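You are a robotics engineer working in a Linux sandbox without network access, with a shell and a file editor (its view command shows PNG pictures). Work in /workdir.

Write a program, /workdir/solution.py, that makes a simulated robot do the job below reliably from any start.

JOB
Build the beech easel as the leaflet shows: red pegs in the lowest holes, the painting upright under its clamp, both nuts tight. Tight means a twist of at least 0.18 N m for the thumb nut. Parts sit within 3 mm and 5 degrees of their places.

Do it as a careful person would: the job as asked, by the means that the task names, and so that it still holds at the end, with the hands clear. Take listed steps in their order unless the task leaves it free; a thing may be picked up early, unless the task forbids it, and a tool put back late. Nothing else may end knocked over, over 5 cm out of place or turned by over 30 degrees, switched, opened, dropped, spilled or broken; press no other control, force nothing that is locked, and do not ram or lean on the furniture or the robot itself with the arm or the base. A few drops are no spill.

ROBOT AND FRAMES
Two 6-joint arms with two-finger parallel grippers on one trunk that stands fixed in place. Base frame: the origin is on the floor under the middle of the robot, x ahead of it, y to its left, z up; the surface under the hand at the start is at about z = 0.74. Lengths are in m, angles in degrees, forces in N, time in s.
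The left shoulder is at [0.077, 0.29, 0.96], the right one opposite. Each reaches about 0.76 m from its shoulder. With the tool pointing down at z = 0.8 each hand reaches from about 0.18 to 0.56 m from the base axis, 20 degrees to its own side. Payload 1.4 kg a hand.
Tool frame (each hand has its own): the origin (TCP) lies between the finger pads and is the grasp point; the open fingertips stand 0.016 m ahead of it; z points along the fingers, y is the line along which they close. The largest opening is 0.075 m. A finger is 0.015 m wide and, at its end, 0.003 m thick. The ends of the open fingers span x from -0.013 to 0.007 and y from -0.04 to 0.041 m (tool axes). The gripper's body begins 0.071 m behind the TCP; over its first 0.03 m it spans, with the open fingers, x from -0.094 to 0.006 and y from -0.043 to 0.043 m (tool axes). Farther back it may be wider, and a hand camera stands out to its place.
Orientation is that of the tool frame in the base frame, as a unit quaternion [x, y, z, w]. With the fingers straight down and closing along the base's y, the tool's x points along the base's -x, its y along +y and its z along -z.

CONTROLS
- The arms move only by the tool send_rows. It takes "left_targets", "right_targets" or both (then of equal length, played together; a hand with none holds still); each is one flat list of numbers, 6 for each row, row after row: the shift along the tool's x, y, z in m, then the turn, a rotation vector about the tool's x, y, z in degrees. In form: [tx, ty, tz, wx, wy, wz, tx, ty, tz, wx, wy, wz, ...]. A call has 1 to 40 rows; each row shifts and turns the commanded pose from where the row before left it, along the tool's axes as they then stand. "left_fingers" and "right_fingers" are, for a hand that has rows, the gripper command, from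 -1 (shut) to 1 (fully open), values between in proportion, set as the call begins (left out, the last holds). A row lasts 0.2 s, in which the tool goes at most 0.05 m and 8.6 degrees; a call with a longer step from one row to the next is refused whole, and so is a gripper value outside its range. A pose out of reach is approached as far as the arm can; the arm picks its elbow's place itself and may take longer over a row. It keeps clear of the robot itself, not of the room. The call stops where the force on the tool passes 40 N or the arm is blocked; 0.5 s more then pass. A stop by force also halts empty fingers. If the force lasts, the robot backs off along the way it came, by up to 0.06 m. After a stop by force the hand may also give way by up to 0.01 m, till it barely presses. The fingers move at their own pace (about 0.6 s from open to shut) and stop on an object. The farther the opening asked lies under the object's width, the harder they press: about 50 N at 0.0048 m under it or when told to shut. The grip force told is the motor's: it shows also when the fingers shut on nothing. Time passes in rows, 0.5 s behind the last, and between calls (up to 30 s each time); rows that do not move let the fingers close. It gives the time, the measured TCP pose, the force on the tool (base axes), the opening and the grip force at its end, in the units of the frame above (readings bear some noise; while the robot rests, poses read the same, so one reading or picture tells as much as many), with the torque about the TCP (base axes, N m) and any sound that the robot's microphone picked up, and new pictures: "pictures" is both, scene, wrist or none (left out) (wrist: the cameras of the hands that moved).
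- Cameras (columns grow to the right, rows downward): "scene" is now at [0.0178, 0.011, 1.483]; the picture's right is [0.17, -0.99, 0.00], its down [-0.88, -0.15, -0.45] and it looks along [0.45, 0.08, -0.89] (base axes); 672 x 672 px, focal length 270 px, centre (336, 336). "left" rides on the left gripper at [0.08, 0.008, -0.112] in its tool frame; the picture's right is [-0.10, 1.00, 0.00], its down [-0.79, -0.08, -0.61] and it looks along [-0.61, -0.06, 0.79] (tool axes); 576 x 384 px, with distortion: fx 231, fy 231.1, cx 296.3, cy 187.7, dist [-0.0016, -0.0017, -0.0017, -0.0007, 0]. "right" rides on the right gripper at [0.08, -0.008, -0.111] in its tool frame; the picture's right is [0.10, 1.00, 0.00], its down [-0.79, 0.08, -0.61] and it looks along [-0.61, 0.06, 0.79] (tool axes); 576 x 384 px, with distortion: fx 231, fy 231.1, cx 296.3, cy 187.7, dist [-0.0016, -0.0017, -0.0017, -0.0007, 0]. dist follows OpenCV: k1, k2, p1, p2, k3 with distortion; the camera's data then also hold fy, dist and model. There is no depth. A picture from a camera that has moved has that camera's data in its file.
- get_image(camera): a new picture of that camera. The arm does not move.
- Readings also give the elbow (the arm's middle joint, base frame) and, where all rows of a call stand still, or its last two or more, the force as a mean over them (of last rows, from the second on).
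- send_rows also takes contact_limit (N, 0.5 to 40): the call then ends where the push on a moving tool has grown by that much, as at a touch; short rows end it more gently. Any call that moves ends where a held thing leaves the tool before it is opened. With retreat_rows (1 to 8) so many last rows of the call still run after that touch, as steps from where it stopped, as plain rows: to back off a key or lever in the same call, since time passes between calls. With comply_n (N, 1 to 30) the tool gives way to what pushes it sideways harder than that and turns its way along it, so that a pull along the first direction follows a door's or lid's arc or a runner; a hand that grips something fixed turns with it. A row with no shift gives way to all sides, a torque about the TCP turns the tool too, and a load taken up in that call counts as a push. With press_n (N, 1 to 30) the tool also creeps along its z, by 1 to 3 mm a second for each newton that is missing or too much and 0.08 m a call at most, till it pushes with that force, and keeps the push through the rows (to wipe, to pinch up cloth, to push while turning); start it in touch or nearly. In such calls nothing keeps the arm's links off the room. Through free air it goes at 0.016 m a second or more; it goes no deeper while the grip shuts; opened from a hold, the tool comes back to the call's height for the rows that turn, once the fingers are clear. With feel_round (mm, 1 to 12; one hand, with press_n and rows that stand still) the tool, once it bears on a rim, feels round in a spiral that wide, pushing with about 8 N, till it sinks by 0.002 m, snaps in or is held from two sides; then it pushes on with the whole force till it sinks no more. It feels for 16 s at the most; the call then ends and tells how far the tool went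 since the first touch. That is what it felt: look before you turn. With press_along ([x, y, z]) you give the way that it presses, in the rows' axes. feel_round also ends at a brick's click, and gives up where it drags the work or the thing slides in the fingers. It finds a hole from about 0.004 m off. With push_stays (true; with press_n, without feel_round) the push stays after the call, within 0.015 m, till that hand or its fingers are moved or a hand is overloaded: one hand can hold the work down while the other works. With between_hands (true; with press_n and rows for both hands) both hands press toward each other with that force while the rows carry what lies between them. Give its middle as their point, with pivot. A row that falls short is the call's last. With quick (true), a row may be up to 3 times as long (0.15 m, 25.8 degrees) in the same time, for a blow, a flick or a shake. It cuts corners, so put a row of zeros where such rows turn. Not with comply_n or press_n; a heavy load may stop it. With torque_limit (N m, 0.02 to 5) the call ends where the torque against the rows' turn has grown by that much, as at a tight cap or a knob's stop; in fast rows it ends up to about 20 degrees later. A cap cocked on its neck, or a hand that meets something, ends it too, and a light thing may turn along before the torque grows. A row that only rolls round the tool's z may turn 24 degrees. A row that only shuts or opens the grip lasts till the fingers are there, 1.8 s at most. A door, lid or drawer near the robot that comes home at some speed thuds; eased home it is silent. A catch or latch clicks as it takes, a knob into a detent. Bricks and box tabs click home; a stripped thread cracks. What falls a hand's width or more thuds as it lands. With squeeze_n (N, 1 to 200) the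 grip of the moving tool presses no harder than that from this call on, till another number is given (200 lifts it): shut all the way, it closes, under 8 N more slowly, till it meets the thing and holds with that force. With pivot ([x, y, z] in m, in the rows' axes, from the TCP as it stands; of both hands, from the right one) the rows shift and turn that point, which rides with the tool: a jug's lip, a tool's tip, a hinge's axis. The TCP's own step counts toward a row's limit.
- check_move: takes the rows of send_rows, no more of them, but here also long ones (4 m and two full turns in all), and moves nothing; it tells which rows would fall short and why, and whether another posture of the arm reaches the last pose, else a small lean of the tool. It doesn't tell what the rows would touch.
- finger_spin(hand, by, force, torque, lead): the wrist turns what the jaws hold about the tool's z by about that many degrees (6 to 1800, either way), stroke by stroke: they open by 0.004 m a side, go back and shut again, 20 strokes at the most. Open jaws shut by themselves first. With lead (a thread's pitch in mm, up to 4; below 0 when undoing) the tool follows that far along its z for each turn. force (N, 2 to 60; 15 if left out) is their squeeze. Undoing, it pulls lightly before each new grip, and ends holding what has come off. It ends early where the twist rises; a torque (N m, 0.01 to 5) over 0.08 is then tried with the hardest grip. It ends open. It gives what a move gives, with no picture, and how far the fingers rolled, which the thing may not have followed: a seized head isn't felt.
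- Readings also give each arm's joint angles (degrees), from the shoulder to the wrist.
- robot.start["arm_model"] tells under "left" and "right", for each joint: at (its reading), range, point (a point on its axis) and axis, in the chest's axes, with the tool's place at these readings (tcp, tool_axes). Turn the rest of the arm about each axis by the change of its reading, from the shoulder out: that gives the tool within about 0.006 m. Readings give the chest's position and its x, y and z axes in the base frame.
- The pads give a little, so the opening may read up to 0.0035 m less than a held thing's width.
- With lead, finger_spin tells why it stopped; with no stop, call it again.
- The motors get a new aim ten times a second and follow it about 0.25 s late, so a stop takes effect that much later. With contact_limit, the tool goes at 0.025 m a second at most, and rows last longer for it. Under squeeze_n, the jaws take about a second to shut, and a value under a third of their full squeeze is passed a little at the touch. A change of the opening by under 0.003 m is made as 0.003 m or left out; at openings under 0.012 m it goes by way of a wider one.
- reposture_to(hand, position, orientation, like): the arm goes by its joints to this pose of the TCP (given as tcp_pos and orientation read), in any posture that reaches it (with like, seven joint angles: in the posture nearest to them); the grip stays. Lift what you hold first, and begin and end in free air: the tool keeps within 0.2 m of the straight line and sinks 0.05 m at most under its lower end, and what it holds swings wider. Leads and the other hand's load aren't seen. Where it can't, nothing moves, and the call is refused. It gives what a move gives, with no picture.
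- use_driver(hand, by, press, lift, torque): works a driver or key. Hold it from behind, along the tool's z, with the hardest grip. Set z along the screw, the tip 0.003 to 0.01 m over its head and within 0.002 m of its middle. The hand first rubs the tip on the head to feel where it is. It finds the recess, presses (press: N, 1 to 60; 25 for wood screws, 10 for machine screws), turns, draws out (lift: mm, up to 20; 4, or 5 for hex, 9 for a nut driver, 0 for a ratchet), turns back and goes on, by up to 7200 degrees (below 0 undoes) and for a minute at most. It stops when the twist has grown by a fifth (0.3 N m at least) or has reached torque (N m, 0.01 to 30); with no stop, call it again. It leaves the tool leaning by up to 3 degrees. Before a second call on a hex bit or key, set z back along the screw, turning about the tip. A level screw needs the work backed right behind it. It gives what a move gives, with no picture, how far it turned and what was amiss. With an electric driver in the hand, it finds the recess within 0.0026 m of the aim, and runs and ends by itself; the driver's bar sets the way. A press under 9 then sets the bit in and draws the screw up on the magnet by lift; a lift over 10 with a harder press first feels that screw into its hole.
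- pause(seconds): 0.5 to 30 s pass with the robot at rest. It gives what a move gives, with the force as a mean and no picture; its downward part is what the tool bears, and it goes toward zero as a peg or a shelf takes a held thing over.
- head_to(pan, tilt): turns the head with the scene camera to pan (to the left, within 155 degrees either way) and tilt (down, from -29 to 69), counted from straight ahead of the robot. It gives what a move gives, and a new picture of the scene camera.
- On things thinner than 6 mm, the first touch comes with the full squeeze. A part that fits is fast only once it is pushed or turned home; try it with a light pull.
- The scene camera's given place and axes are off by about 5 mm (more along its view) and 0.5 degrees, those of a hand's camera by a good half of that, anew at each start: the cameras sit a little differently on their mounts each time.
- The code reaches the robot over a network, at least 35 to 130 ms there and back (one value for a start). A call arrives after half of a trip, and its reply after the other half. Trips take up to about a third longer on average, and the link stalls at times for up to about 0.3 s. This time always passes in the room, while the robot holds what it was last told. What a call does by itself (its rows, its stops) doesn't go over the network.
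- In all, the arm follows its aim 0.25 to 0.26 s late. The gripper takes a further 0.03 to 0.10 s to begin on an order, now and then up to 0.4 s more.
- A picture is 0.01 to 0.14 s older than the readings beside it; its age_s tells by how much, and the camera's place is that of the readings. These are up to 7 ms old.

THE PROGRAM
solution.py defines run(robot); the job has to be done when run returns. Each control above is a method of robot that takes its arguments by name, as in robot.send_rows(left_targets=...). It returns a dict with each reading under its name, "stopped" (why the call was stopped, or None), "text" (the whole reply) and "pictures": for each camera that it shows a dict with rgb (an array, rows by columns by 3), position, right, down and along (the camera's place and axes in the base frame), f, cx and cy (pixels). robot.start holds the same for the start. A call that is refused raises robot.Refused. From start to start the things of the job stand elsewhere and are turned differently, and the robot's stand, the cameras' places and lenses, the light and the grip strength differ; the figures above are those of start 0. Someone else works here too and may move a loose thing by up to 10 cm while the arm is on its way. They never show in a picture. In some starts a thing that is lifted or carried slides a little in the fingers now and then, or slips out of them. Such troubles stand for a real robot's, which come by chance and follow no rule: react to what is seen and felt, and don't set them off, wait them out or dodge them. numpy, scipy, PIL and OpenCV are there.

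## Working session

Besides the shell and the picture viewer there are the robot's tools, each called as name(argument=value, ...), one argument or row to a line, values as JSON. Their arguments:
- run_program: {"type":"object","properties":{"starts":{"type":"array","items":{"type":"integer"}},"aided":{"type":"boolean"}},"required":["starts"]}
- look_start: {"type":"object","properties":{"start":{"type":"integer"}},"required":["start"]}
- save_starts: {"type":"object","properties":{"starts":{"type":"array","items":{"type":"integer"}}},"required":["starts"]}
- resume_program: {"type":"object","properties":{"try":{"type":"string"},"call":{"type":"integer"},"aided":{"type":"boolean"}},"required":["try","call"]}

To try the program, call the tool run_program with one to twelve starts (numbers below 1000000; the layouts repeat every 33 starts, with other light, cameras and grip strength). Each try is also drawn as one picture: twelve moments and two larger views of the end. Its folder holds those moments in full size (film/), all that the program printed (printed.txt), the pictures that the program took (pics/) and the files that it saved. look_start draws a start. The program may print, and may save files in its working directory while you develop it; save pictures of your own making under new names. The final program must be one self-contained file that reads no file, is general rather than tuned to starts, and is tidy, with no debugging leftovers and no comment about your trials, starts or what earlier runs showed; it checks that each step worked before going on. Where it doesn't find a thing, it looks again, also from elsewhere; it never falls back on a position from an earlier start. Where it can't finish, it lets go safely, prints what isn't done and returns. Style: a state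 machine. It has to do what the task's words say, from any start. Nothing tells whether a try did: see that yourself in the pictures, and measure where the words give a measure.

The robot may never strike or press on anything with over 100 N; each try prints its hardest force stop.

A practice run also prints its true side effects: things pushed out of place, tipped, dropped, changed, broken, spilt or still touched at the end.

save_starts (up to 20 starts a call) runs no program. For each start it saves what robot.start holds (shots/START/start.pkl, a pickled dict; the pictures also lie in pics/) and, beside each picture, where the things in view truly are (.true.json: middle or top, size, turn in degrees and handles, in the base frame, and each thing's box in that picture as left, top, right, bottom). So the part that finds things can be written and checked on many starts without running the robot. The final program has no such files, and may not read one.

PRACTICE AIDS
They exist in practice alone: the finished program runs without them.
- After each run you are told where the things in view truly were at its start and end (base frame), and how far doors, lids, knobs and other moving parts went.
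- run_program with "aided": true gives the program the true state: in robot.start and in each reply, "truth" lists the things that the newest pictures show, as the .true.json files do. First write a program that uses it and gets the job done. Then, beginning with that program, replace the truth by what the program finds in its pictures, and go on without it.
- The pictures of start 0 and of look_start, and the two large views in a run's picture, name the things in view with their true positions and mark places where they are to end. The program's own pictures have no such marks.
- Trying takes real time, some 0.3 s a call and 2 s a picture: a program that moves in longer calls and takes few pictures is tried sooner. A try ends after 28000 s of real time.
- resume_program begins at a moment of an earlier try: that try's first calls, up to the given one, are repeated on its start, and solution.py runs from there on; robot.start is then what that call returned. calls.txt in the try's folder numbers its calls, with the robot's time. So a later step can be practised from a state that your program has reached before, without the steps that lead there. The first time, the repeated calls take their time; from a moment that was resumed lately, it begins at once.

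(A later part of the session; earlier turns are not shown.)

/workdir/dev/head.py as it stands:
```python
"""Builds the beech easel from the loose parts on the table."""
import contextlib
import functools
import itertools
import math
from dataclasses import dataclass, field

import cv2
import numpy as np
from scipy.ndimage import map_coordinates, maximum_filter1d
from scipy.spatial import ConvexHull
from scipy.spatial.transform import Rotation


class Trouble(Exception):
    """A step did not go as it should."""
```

```bash
cd /workdir/dev; wc -l head.py kin.py shapes.py parts.py eye.py belief.py space.py world.py finder.py grasps.py routes.py planner.py arms.py builder.py; cat builder.py
```

```text
    17 head.py
   155 kin.py
   139 shapes.py
   164 parts.py
   150 eye.py
   193 belief.py
   190 space.py
   142 world.py
   295 finder.py
   117 grasps.py
   121 routes.py
   465 planner.py
   188 arms.py
   592 builder.py
  2928 total

# ---------------------------------------------------------------- the job, as a state machine

class Builder:
    """Each state is a method that does one step and gives the next state."""
    MOST_STEPS, MOST_TROUBLES = 1500, 16

    def __init__(self, robot):
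        self.world = World(robot.start)
        self.arms, self.planner, self.finder = Arms(robot, self.world), Planner(self.world), Finder(self.world)
        self.start, self.move, self.state, self.troubles = robot.start, None, self.survey, 0
        self.route, self.engaged, self.repeats, self.replans, self.flaws = [], False, 0, 0, []

    def run(self):
        for count in itertools.count():
            if count == self.MOST_STEPS:
                self.state = self.give_up
            self.step()
            if self.state is None:
                return

    def step(self):
        try:
            self.state = self.state()
        except Exception as trouble:
            print(f'Trouble: {trouble}.')
            self.troubles += 1
            self.state = self.recover if self.troubles < self.MOST_TROUBLES else self.give_up

    # -------- helpers

    def look(self, reply, camera):
        """Learns from the picture in a reply, and notes the loose parts that are not where they were."""
        picture = Picture(reply['pictures'][camera])
        support = self.world.look(picture, camera)
        doubtful = [part for part, share in support.items() if self.world.free(part) and share < 0.4]
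        if doubtful:
            self.finder.check(picture, camera, doubtful)
        return picture

    def watch(self, reply):
        """Learns from the working hand's picture in a reply, and from one of the hand that looks on."""
        other = OTHER[self.move.hand]
        self.look(reply, self.move.hand)
        if self.move.watched:
            self.look(self.arms.robot.get_image(camera=other), other)

    def scan(self, reply, camera):
        """Looks, and tries to find the lost parts in the same picture."""
        picture = self.look(reply, camera)
        if camera == 'scene':
            self.finder.check(picture, camera, [part for part in self.world.parts if part.loose()], strict=True)
        while self.finder.lost() and self.finder.find(picture, camera):
            self.world.look(picture, camera)
        return picture

    def overview(self):
        for hand in HANDS:
            self.park(hand)
        reply = self.arms.call('head_to', pan=0, tilt=58)
        self.world.aim_head(Picture(reply['pictures']['scene']))
        return self.scan(reply, 'scene')

    def space(self, hand, opening=None):
        world, held = self.world, self.world.held(hand)
        load = carried(held.local(), part_balls(held.kind)) if held else None
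        other, its = whole_arm(OTHER[hand], world.tools[OTHER[hand]].angles()), world.held(OTHER[hand])
        obstacles = self.planner.obstacles().add_part(its.kind, its.pose()) if its else self.planner.obstacles()
        return Space(hand, opening or world.opening[hand], obstacles, load, other)

    def park(self, hand):
        if np.abs(self.world.tools[hand].angles() - parked(hand)).max() > 8:
            self.arms.travel(hand, self.space(hand), parked(hand))

    def reach(self, hand, pose, stand_off, opening=None):
        """Travels to the first of some steps back from a pose that is free and within reach."""
        space, tool = self.space(hand, opening), self.world.tools[hand]
        q = ik(hand, np.array([back(pose) for back in stand_off] + [pose]))
        good = joint_margin(q - tool.offset()) > 2
        good[good] = space.clearance(q[good]) > 0.012
        return self.arms.travel(hand, space, q[good.argmax() if good.any() else -1], opening=opening, pictures='wrist')

    # -------- states

    def survey(self):
        for hand in HANDS:
            self.world.fit(Picture(self.start['pictures'][hand]), hand, [self.world.tools[hand]]).accept()
            self.arms.rebase(hand)
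        self.start = None
        self.finder.map_table(self.overview())
        return self.search if self.finder.lost() else self.settle_site

    def settle_site(self):
        if not self.planner.choose_site():
            raise Trouble('there is no place within reach to build the easel')
        return self.choose

    def search(self):
        """Looks for the lost parts from the head, then from the hands, nearest to where they were last first."""
        if self.planner.site is not None:
            self.overview()
        views = [(hand, q) for hand in HANDS for q in lookouts(hand)]
        while self.finder.lost() and views:
            last = self.finder.lost()[0].nominal[:3, 3] * [1, 1, 0]
            hand, q = views.pop(int(np.argmin([norm(fk(*view)[:3, 3] - last) for view in views])))
            self.park(OTHER[hand])
            if self.space(hand).clearance(q[None])[0] > 0.02:
                self.scan(self.arms.travel(hand, self.space(hand), q, pictures='wrist'), hand)
        if self.finder.lost():
            for part in self.finder.lost():
                part.upset = True
            raise Trouble(f'the {self.finder.lost()[0].kind.name} is not to be seen')
        if self.planner.site is None:
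            self.finder.map_table(self.overview())
            return self.settle_site
        return self.choose

    def choose(self):
        kind = next((kind for kind in KINDS.values() if self.planner.open_seats(kind)), None)
        if kind is None:
            return self.finish
        if self.finder.lost():
            return self.search
        self.move = self.planner.next_move(kind)
        if self.move is None:
            raise Trouble(f'no way to take the {kind.name}')
        self.park(OTHER[self.move.hand])
        return self.approach

    def approach(self):
        """Brings the open hand over the part; plans anew if the part is not as expected."""
        move, hand, part = self.move, self.move.hand, self.move.part
        planned = self.grip_pose()
        reply = self.reach(hand, planned @ shift(z=-move.grasp.overlap - 0.012),
                           [lambda T: shift(z=0.04) @ T @ shift(z=-0.01), lambda T: shift(z=0.02) @ T], self.opening(0))
        for close in (False, True):
            if close:
                reply = self.arms.glide(hand, self.grip_pose() @ shift(z=-move.grasp.overlap - 0.012), pictures='wrist')
            picture = self.look(reply, hand)
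            if part.upset and part.kind.round:
                self.finder.review(picture, hand, part)
            elif part.found:
                self.finder.check(picture, hand, [part], strict=not close and self.replans < 2)
            if self.finder.lost():
                self.scan(reply, hand)
            distance, angle = gap(self.grip_pose(), planned)
            if not part.found or distance > 0.03 or angle > 8:
                self.replans += 1
                if self.replans % 5 == 0:
                    raise Trouble(f'the {part.kind.name} is not where it seems to be')
                return self.choose
        if self.finder.lost() and self.replans < 2:
            self.replans += 1
            return self.search
        move.origin, self.replans = part.pose() @ move.swing, 0
        return self.rake if move.raked else self.take

    def opening(self, which):
        """The opening for taking (0) or leaving (1) the part."""
        return float(min(self.move.grasp.width + self.move.slack[which], FULL_OPENING))

    def grip_pose(self):
        return self.move.part.pose() @ self.move.swing @ self.move.grasp.poses

    def empty(self):
        return self.world.opening[self.move.hand] < self.move.grasp.width - 0.005

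    def close_on(self, slack):
        """Puts the fingers round the part and shuts them; tells whether they got there."""
        move, hand, part = self.move, self.move.hand, self.move.part
        tool, grip = self.world.tools[hand], self.grip_pose()
        before = grip @ shift(z=-move.grasp.overlap - 0.005)
        if slack < 0.02:
            self.arms.settle(hand, before, within(grip, (4, slack / MM / 10, 4), 3), tries=3)
        self.arms.glide(hand, before, grip @ shift(z=-0.003), stride=0.008)
        self.arms.settle(hand, grip, within(grip, (1.5, 1.5, 1.0), 1.5))
        error = twist(grip, tool.pose()) * [1, 0, 1, 0, 1, 0]
        if norm(error[:3]) > 0.006:
            self.arms.glide(hand, tool.pose() @ shift(z=-0.015), learn=False)
            self.arms.learned[hand][:] = 0
            return False
        self.arms.grip(hand, 0.0, squeeze_n=part.kind.squeeze)
        if self.empty():
            part.lose()
        if self.empty() or self.world.opening[hand] > move.grasp.width + 0.002:
            raise Trouble(f'the {part.kind.name} is not rightly between the fingers')
        doubt = spread((1.2, part.kind.give, 1.2), (2.2 * part.kind.give, 2.0, 1.5 * part.kind.give))
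        part.fix(tool, inv(move.grasp.poses @ twisted(error)), doubt, np.zeros(3))
        part.seat = None
        return True

    def take(self):
        move, hand, part = self.move, self.move.hand, self.move.part
        if not self.close_on(move.slack[0]):
            move.misses += 1
            part.stir(part.play())
            if move.misses > 1:
                raise Trouble(f'the fingers do not get round the {part.kind.name}')
            return self.approach
        self.look(self.arms.glide(hand, shift(z=Planner.LIFT) @ self.world.tools[hand].pose(), pictures='wrist'), hand)
        return self.lay if move.seat is None or part is self.world.sill else self.offer

    def rake(self):
        """Lays the shut fingers over the part and draws it along the table."""
        move, hand, part = self.move, self.move.hand, self.move.part
        over, pull = self.grip_pose(), at(move.target[:3, 3] - move.origin[:3, 3])
        self.arms.glide(hand, shift(z=0.004) @ over, stride=0.008)
        self.arms.settle(hand, over, within(SAME, 2, 3), tries=2)
        low = shift(z=-0.006) @ over
        way = ik(hand, np.vstack([line(over, low, 0.002), line(low, pull @ low, 0.004)]))
        press = self.arms.beyond(hand, way[0], -2.5 * UP)
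        self.arms.follow(hand, way + press * np.minimum(np.arange(len(way)) / 4, 1)[:, None], learn=False)
        self.arms.glide(hand, shift(z=0.03) @ pull @ over)
        part.lay(move.target, on_table(10, 10))
        part.found, part.moves = False, part.moves + 1
        return self.search

    def target(self):
        move = self.move
        return move.target if move.seat is None else self.planner.easel() @ move.target

    def holding_at(self, pose):
        """The tool's pose that puts the held part at a pose."""
        return pose @ inv(self.move.part.local())

    def lay(self):
        move, hand, part = self.move, self.move.hand, self.move.part
        self.look(self.reach(hand, self.holding_at(shift(z=0.02) @ self.target()), [lambda T: shift(z=0.015) @ T]), hand)
        self.arms.glide(hand, *[self.holding_at(shift(z=z) @ self.target()) for z in (0.01, -0.002)], stride=0.006, learn=False)
        T = part.pose()
        level = at(T[:3, 3] * [1, 1, 0]) @ rz(heading((T @ inv(self.target()))[:3, 0])) @ at(self.target()[:3, 3] * [-1, -1, 0]) @ self.target()
        if move.seat is None:
            part.lay(level, on_table(1.5, 1.5))
            part.moves += 1
        else:
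            part.lay(level @ inv(move.target), on_table(1.5, 1.5))
            part.seat = move.seat
        return self.release

    def socket(self):
        """The easel's frame, shifted as the parts that are to take the held one, or its next corner, stand."""
        move, easel, kind = self.move, self.planner.easel(), self.move.part.kind
        points = apply(kind.seats[move.seat], kind.mouths - kind.way_in * kind.entry * (len(self.route) > 0))
        if self.route and self.route[0].alone:
            points = points[points[:, 0] * self.route[0].corner[0] > 0]
        takers, shifts = [part for part in self.world.parts if part.kind.name == kind.taker], []
        for point in points if takers else ():
            taker = min(takers, key=lambda part: abs(part.nominal[0, 3] - point[0]))
            shifts.append(apply(taker.pose() @ inv(taker.nominal), point) - apply(easel, point))
        return at(np.mean(shifts, 0)) @ easel if shifts else easel

    def stance(self, easel, corner, step):
        """The tool's pose for a step of a route."""
        return self.holding_at(easel @ displacement(self.move.part.kind.seats[self.move.seat], corner, step) @ self.move.target)

    def point(self, corner):
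        """Where a corner of the held part is."""
        move = self.move
        return apply(move.part.pose() @ inv(move.target) @ move.part.kind.seats[move.seat], corner * MM)

    def offset(self, easel, corner):
        """How far a corner of the held part is from its place (mm)."""
        return apply(inv(easel @ self.move.part.kind.seats[self.move.seat]), self.point(corner)) / MM - corner

    def height(self, corner=None):
        """How far the held part, or a corner of it, still has to go in (mm)."""
        kind = self.move.part.kind
        return np.max(-self.offset(self.socket(), kind.mouths / MM if corner is None else corner) @ kind.way_in)

    def reach_step(self, easel, corner, step):
        hand, way, wall = self.move.hand, np.abs(self.move.part.kind.way_in), np.abs(step.wall)
        tolerance = within(easel, 0.35 + 0.5 * way, 2) if step.fine else within(easel, 0.9 - 0.3 * way + 0.5 * wall, (2, 2, 0.7))
        pose, now, above = self.stance(easel, corner, step), self.world.tools[hand].pose(), (self.offset(easel, corner) - step.offset)[2] * MM
        if step.dip:
            self.arms.dip(hand, self.point(corner), above)
        elif step.press:
            way = ik(hand, np.vstack([line(now, shift(z=-above) @ now, 0.0015), line(shift(z=-above) @ now, pose, 0.0015)]))
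            self.arms.wipe(hand, way, self.point(corner), step.press, easel[:3, :3] @ step.wall,
                           lambda: easel[:3, :3] @ (self.offset(easel, corner) - step.offset) * MM)
        else:
            self.arms.settle(hand, pose, tolerance, self.point(corner), step.tries)
        self.note(easel, corner, step)

    def note(self, easel, corner, step):
        pass

    def offer(self):
        """Chooses a route that the arm can follow and brings the part to its beginning."""
        move, hand, kind = self.move, self.move.hand, self.move.part.kind
        tool, easel, routes, costs = self.world.tools[hand], self.planner.easel(), routes_of(kind.name, move.seat), []
        space = Space(hand, self.world.opening[hand], self.planner.obstacles())
        for k, route in enumerate(routes):
            poses = np.array([self.stance(easel, stage.corner, step) for stage in route for step in stage.steps])
< truncated lines 310-323 >
...f.reach(hand, first, [lambda T, step=step: step @ T for step in back]), hand)
        return self.look_on

    def look_on(self):
        """Brings the free hand's camera to where it sees the joint from a second side."""
        move, hand, other, kind = self.move, self.move.hand, OTHER[self.move.hand], self.move.part.kind
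        easel, seated = self.planner.easel(), self.holding_at(self.target())
        poses = [self.stance(easel, stage.corner, step) for route in routes_of(kind.name, move.seat)[:4]
                 for stage in route for step in stage.steps]
        poses += [self.world.tools[hand].pose(), seated, seated @ shift(z=-0.04), at(-easel[:3, :3] @ kind.way_in * kind.entry / 2) @ seated]
        if kind.name == 'nut':
            poses += list(about(self.target()[:3, 3], rz(np.arange(-200, 60, 20))) @ seated)
        busy = np.vstack([whole_arm(hand, q) for q in ik(hand, np.array(poses)) if np.isfinite(q).all()])
        busy = busy[np.unique(np.round(busy / 0.02), axis=0, return_index=True)[1]]
        backs = (0.003, 0.012, 0.02) if kind.name == 'peg' else (0.003,)
        points = np.vstack([apply(easel @ kind.seats[move.seat], kind.mouths - kind.way_in * (kind.entry + back)) for back in backs]
                           + [self.point(kind.mouths / MM + 3 * kind.way_in)])
        goal = self.planner.vantage(other, points, busy, easel[:3, 0] * (kind.name == 'painting'))
        if goal is not None:
            self.look(self.arms.travel(other, self.space(other), goal, pictures='wrist'), other)
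            move.watched = True
        return self.align

    def align(self):
        hand, kind, stage = self.move.hand, self.move.part.kind, self.route[0]
        if not self.world.sill.found:
            raise Trouble('the sill is not where it was laid')
        self.arms.rebase(hand)
        easel = self.socket()
        above = at(-easel[:3, :3] @ kind.way_in * (0 if self.engaged else 0.004)) @ self.stance(easel, stage.corner, stage.steps[0])
        self.watch(self.arms.glide(hand, above, stride=0.004, swing=1.5, pictures='wrist'))
        return self.insert

    def insert(self):
        hand, stage, start = self.move.hand, self.route[0], self.socket()
        easel, learned = start, self.arms.learned[hand].copy()
        for step in stage.steps:
            self.reach_step(easel, stage.corner, step)
            if step.fine:
                self.watch(self.arms.robot.get_image(camera=hand))
                start = easel = self.socket()
                self.reach_step(easel, stage.corner, step)
            beyond = np.clip(self.offset(easel, stage.corner) * step.wall - 0.5, -1.5, 8)
            easel = easel @ at(beyond * step.wall * MM)
        self.arms.learned[hand] = learned
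        self.world.jolt(easel[:3, 3] - start[:3, 3])
        self.watch(self.arms.grip(hand, 0.0, squeeze_n=self.move.part.kind.squeeze, pictures='wrist'))
        self.note(self.socket(), stage.corner, None)
        if self.height(stage.corner if stage.alone else None) < stage.below:
            self.route, self.engaged, self.repeats = self.route[1:], True, 0
            return self.align if self.route else self.screw if self.move.part.kind.name == 'nut' else self.slide
        self.repeats += 1
        return self.align if self.engaged and self.repeats < 3 else self.withdraw

    def slide(self):
        """Takes a part down the uprights a short stretch at a time, and eases it back where it binds."""
        hand, kind, before = self.move.hand, self.move.part.kind, self.height()
        if before < 22:
            return self.seat
        easel, mouth = self.socket(), kind.mouth / MM
        stretch = 12 if kind.entry / MM - before < 45 or before < 45 or self.repeats else 22
        here, goal = [Step(-kind.way_in * height) for height in (before + 3 * (self.repeats > 0), before - stretch)]
        self.reach_step(easel, mouth, here)
        reply = self.arms.glide(hand, self.stance(easel, mouth, goal), stride=0.004, learn=False, pictures='wrist')
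        self.world.jolt(NIL)
        self.watch(reply)
        self.note(self.socket(), mouth, None)
        self.repeats = 0 if self.height() < before - 0.5 * stretch else self.repeats + 1
        return self.slide if self.repeats < 6 else self.let_go

    def seat(self):
        """Takes the entered part the rest of the way."""
        move, hand, part = self.move, self.move.hand, self.move.part
        mouth = part.kind.mouth / MM
        for push in (1.0, 2.5, 4.0):
            easel = self.socket()
            reply = self.arms.lean(hand, self.stance(easel, mouth, HOME.get(part.kind.name, Step(NIL))), self.point(mouth),
                                   easel[:3, :3] @ part.kind.way_in * push, pictures='wrist')
            self.world.jolt(NIL)
            self.watch(reply)
            self.note(self.socket(), mouth, None)
            if self.height() < 1.8:
                part.fix(self.world.sill, move.target, part.kind.play, apply(move.target, part.kind.mouth))
                part.seat = move.seat
                return self.release
        return self.let_go

    def let_go(self):
        """Leaves a part that has entered but is not home to find its own way."""
        move, part, sill = self.move, self.move.part, self.world.sill
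        sinks = np.abs(part.kind.way_in) * min(self.height(), 6)
        part.fix(sill, inv(sill.pose()) @ part.pose(), spread(1.5 + sinks, 1.5))
        part.seat = move.seat
        return self.release

    def arc(self, turn, height, stride):
        """Joint angles that take the hand round the stud by up to so much, as far as there is room."""
        move, hand, easel = self.move, self.move.hand, self.socket()
        tool, angles = self.world.tools[hand], steps(0, turn, stride)
        lag = heading((inv(easel) @ tool.pose())[:3, 1]) - heading((move.target @ move.grasp.poses)[:3, 1])
        move.target = move.target @ rz(lag)
        heights = shift(z=(height + PITCH * np.minimum(angles, 0) / 360) * MM)
        q = ik(hand, easel @ heights @ move.target @ rz(angles) @ move.grasp.poses)
        other = whole_arm(OTHER[hand], self.world.tools[OTHER[hand]].angles())
        good = joint_margin(q - tool.offset()) > 4
        if good.any():
            good[good] = Space(hand, 0.04, self.planner.obstacles([move.part]), other=other).clearance(q[good]) > -0.002
        count = int(np.argmin(np.r_[True, good[1:], False]))
        move.target = move.target @ rz(angles[count - 1])
        return q[:count], abs(angles[count - 1])

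    def nearly_down(self):
        return min(self.height(), THREAD - PITCH * self.move.turned / 360) < 0.75

    def screw(self):
        """One stroke. Near the thread's end it goes in short steps and presses, so that the easel does not turn along."""
        move, hand, late = self.move, self.move.hand, self.nearly_down()
        self.arms.grip(hand, 0.0, squeeze_n=60 if late else 12)
        if self.empty():
            raise Trouble('the nut is not on its stud')
        way, angle = self.arc(-200, self.height(), 4 if late else 7.5)
        way, move.turned = np.vstack([way[:1], way[:1], way]), move.turned + angle
        aims = np.array(self.arms.lead(hand, way)[0])
        push = np.array([self.arms.beyond(hand, q, -UP * min(k + 1, 3) / 3) for k, q in enumerate(way)])
        for rows in np.array_split(np.arange(len(way)), len(way) // 3 if late else 1):
            reply = self.arms.send(hand, aims[rows] + push[rows] * (14 + 4 * move.loaded if late else 3))
            twist_felt = reply[hand + '_wrist_torque'][2]
            move.loaded = move.loaded + 1 if twist_felt > 0.18 else 0
            self.tell(reply, late)
            if twist_felt > TIGHT or move.loaded > 3:
                return self.tight
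        if move.turned > 3600 or angle < 20:
            raise Trouble('the nut does not run down')
        return self.regrip

    def tell(self, reply, late):
        pass

    def regrip(self):
        """Lets go of the nut and turns the hand back for the next stroke."""
        move, hand, part = self.move, self.move.hand, self.move.part
        tool, height = self.world.tools[hand], float(np.clip(self.height(), 0, 6))
        self.arms.relax(hand)
        part.fix(self.world.sill, shift(z=height * MM) @ move.target, spread((1.5, 1.5, 0.8), (0.5, 0.5, 0)))
        part.seat = move.seat
        self.world.jolt(NIL)
        self.arms.grip(hand, move.grasp.width + 0.013)
        self.watch(self.arms.follow(hand, self.arc(200, height, 7.5)[0], pictures='wrist'))
        seated = self.socket() @ shift(z=float(np.clip(self.height(), 0, 6)) * MM) @ move.target
        self.arms.settle(hand, seated @ move.grasp.poses, within(seated, 1.2, 1.5), tries=2)
        part.fix(tool, inv(tool.pose()) @ seated, spread((1, 0.3, 0.7), (0.5, 0.5, 0)))
        part.seat = None
        return self.screw

    def tight(self):
        move, part = self.move, self.move.part
        move.tight, move.loaded = self.height() < 1.5, 0
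        self.world.swivel(self.point(NIL), 6)
        if not move.tight:
            return self.let_go
        part.fix(self.world.sill, move.target, part.kind.play)
        part.seat = move.seat
        return self.release

    def withdraw(self):
        hand, kind, easel = self.move.hand, self.move.part.kind, self.socket()
        rise = kind.entry + (0.022 if kind.name == 'peg' else 0.01) - self.height() * MM
        self.arms.glide(hand, at(-easel[:3, :3] @ kind.way_in * rise) @ self.world.tools[hand].pose(), stride=0.004, learn=False)
        if len(self.move.tried) >= min(len(routes_of(kind.name, self.move.seat)) + 5, 9):
            raise Trouble(f'the {kind.name} does not go in')
        return self.offer

    def release(self):
        move, hand = self.move, self.move.hand
        tool = self.world.tools[hand]
        self.arms.relax(hand)
        self.arms.grip(hand, self.opening(1))
        reply = self.arms.glide(hand, tool.pose() @ shift(z=-move.grasp.overlap - 0.008), stride=0.01, pictures='wrist')
        if move.tipped:
            move.part.lose()
            return self.search
        self.look(reply, hand)
        return self.choose if move.seat is None or move.part is self.world.sill else self.check

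    def check(self):
        """Goes on if the part that was let go sits in its place."""
        move, part, support = self.move, self.move.part, self.world.support
        if move.watched:
            self.look(self.arms.robot.get_image(camera=OTHER[move.hand]), OTHER[move.hand])
        seen = self.world.support.get(part, support.get(part, 1)) > 0.2
        if not seen and part.kind.entry > 0.05:
            part.fix(self.world.sill, move.target, 2 * part.kind.play, apply(move.target, part.kind.mouth))
        in_place = norm(self.offset(self.socket(), part.kind.mouths / MM)).max() < 2.4
        if in_place and (move.tight if part.kind.name == 'nut' else seen or move.retakes):
            if part.nominal is not move.target:
                part.fix(self.world.sill, move.target, part.kind.play, apply(move.target, part.kind.mouth))
            return self.choose
        move.retakes += 1
        if move.retakes > 3:
            self.flaws.append(f'{part.kind.name} (does not sit right)')
            return self.choose if self.height() < 5 else self.give_up
        return self.retake

    def retake(self):
        """Takes hold again of a part that is in its seat but not in its place."""
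        move, kind = self.move, self.move.part.kind
        move.swing = SAME
        if not self.close_on(move.slack[1]):
            return self.release
        self.watch(self.arms.robot.get_image(camera=move.hand))
        self.route, self.repeats = [], 0
        if self.height() > routes_of(kind.name, move.seat)[0][-1].below:
            return self.withdraw
        if kind.name == 'nut':
            return self.screw
        return self.slide if kind.entry > 0.05 or move.retakes == 1 and kind.name != 'painting' else self.withdraw

    def entered(self):
        """Whether the held part is so far into its seat that it would stay there."""
        kind = self.move.part.kind
        if not self.move.tried or not self.world.sill.found:
            return False
        sideways = self.offset(self.socket(), kind.mouth / MM) * (1 - np.abs(kind.way_in))
        return self.height() < kind.entry / MM - 4 and norm(sideways) < 5

    def recover(self):
        """Frees the hand after trouble: a part that is still held is laid on the table."""
        move = self.move
        if move is None:
            return self.search
        hand, part = move.hand, move.part
        tool = self.world.tools[hand]
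        with contextlib.suppress(Trouble):
            self.park(OTHER[hand])
        move.watched = False
        self.arms.rebase(hand)
        if self.world.held(hand) and not self.empty():
            return self.let_go if self.entered() else self.put_down
        if self.world.held(hand):
            part.lose()
        elif part.seat is None and part.found:
            self.planner.failed.append((hand, self.grip_pose()))
        self.arms.grip(hand, self.opening(0))
        if self.space(hand).clearance(tool.angles()[None])[0] < 0.008:
            self.arms.glide(hand, tool.pose() @ shift(z=-0.03))
        self.move = None
        return self.search

    def put_down(self):
        move, hand = self.move, self.move.hand
        if move.tried:
            back, move.tried = -self.planner.easel()[:3, :3] @ move.part.kind.way_in, []
            self.look(self.arms.glide(hand, at(0.015 * back) @ self.world.tools[hand].pose(), stride=0.004, pictures='wrist'), hand)
        if move.seat is None:
            move.shunned.append(move.target)
        place = self.planner.put_down(move)
        if place is None:
            raise Trouble(f'there is no place to put the {move.part.kind.name} down')
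        move.target, move.seat, move.slack, move.tipped = place, None, (move.slack[0], Planner.SLACKS[1]), False
        return self.lay

    def finish(self):
        self.overview()
        return self.report

    def give_up(self):
        """Sets down what is held as well as can be, and takes the hands away."""
        with contextlib.suppress(Trouble):
            state = self.recover() if any(map(self.world.held, HANDS)) else None
            while state in (self.put_down, self.lay, self.let_go, self.release):
                state = state()
        for hand in HANDS:
            with contextlib.suppress(Trouble):
                if self.world.held(hand):
                    self.world.held(hand).lose()
                    self.arms.grip(hand, FULL_OPENING)
                self.park(hand)
        return self.report

    def report(self):
        undone = [part.kind.name for part in self.world.parts if part.seat is None] + self.flaws
        print(f'Not done: {", ".join(undone)}.' if undone else 'Done: the easel is built.')


def run(robot):
    Builder(robot).run()
```

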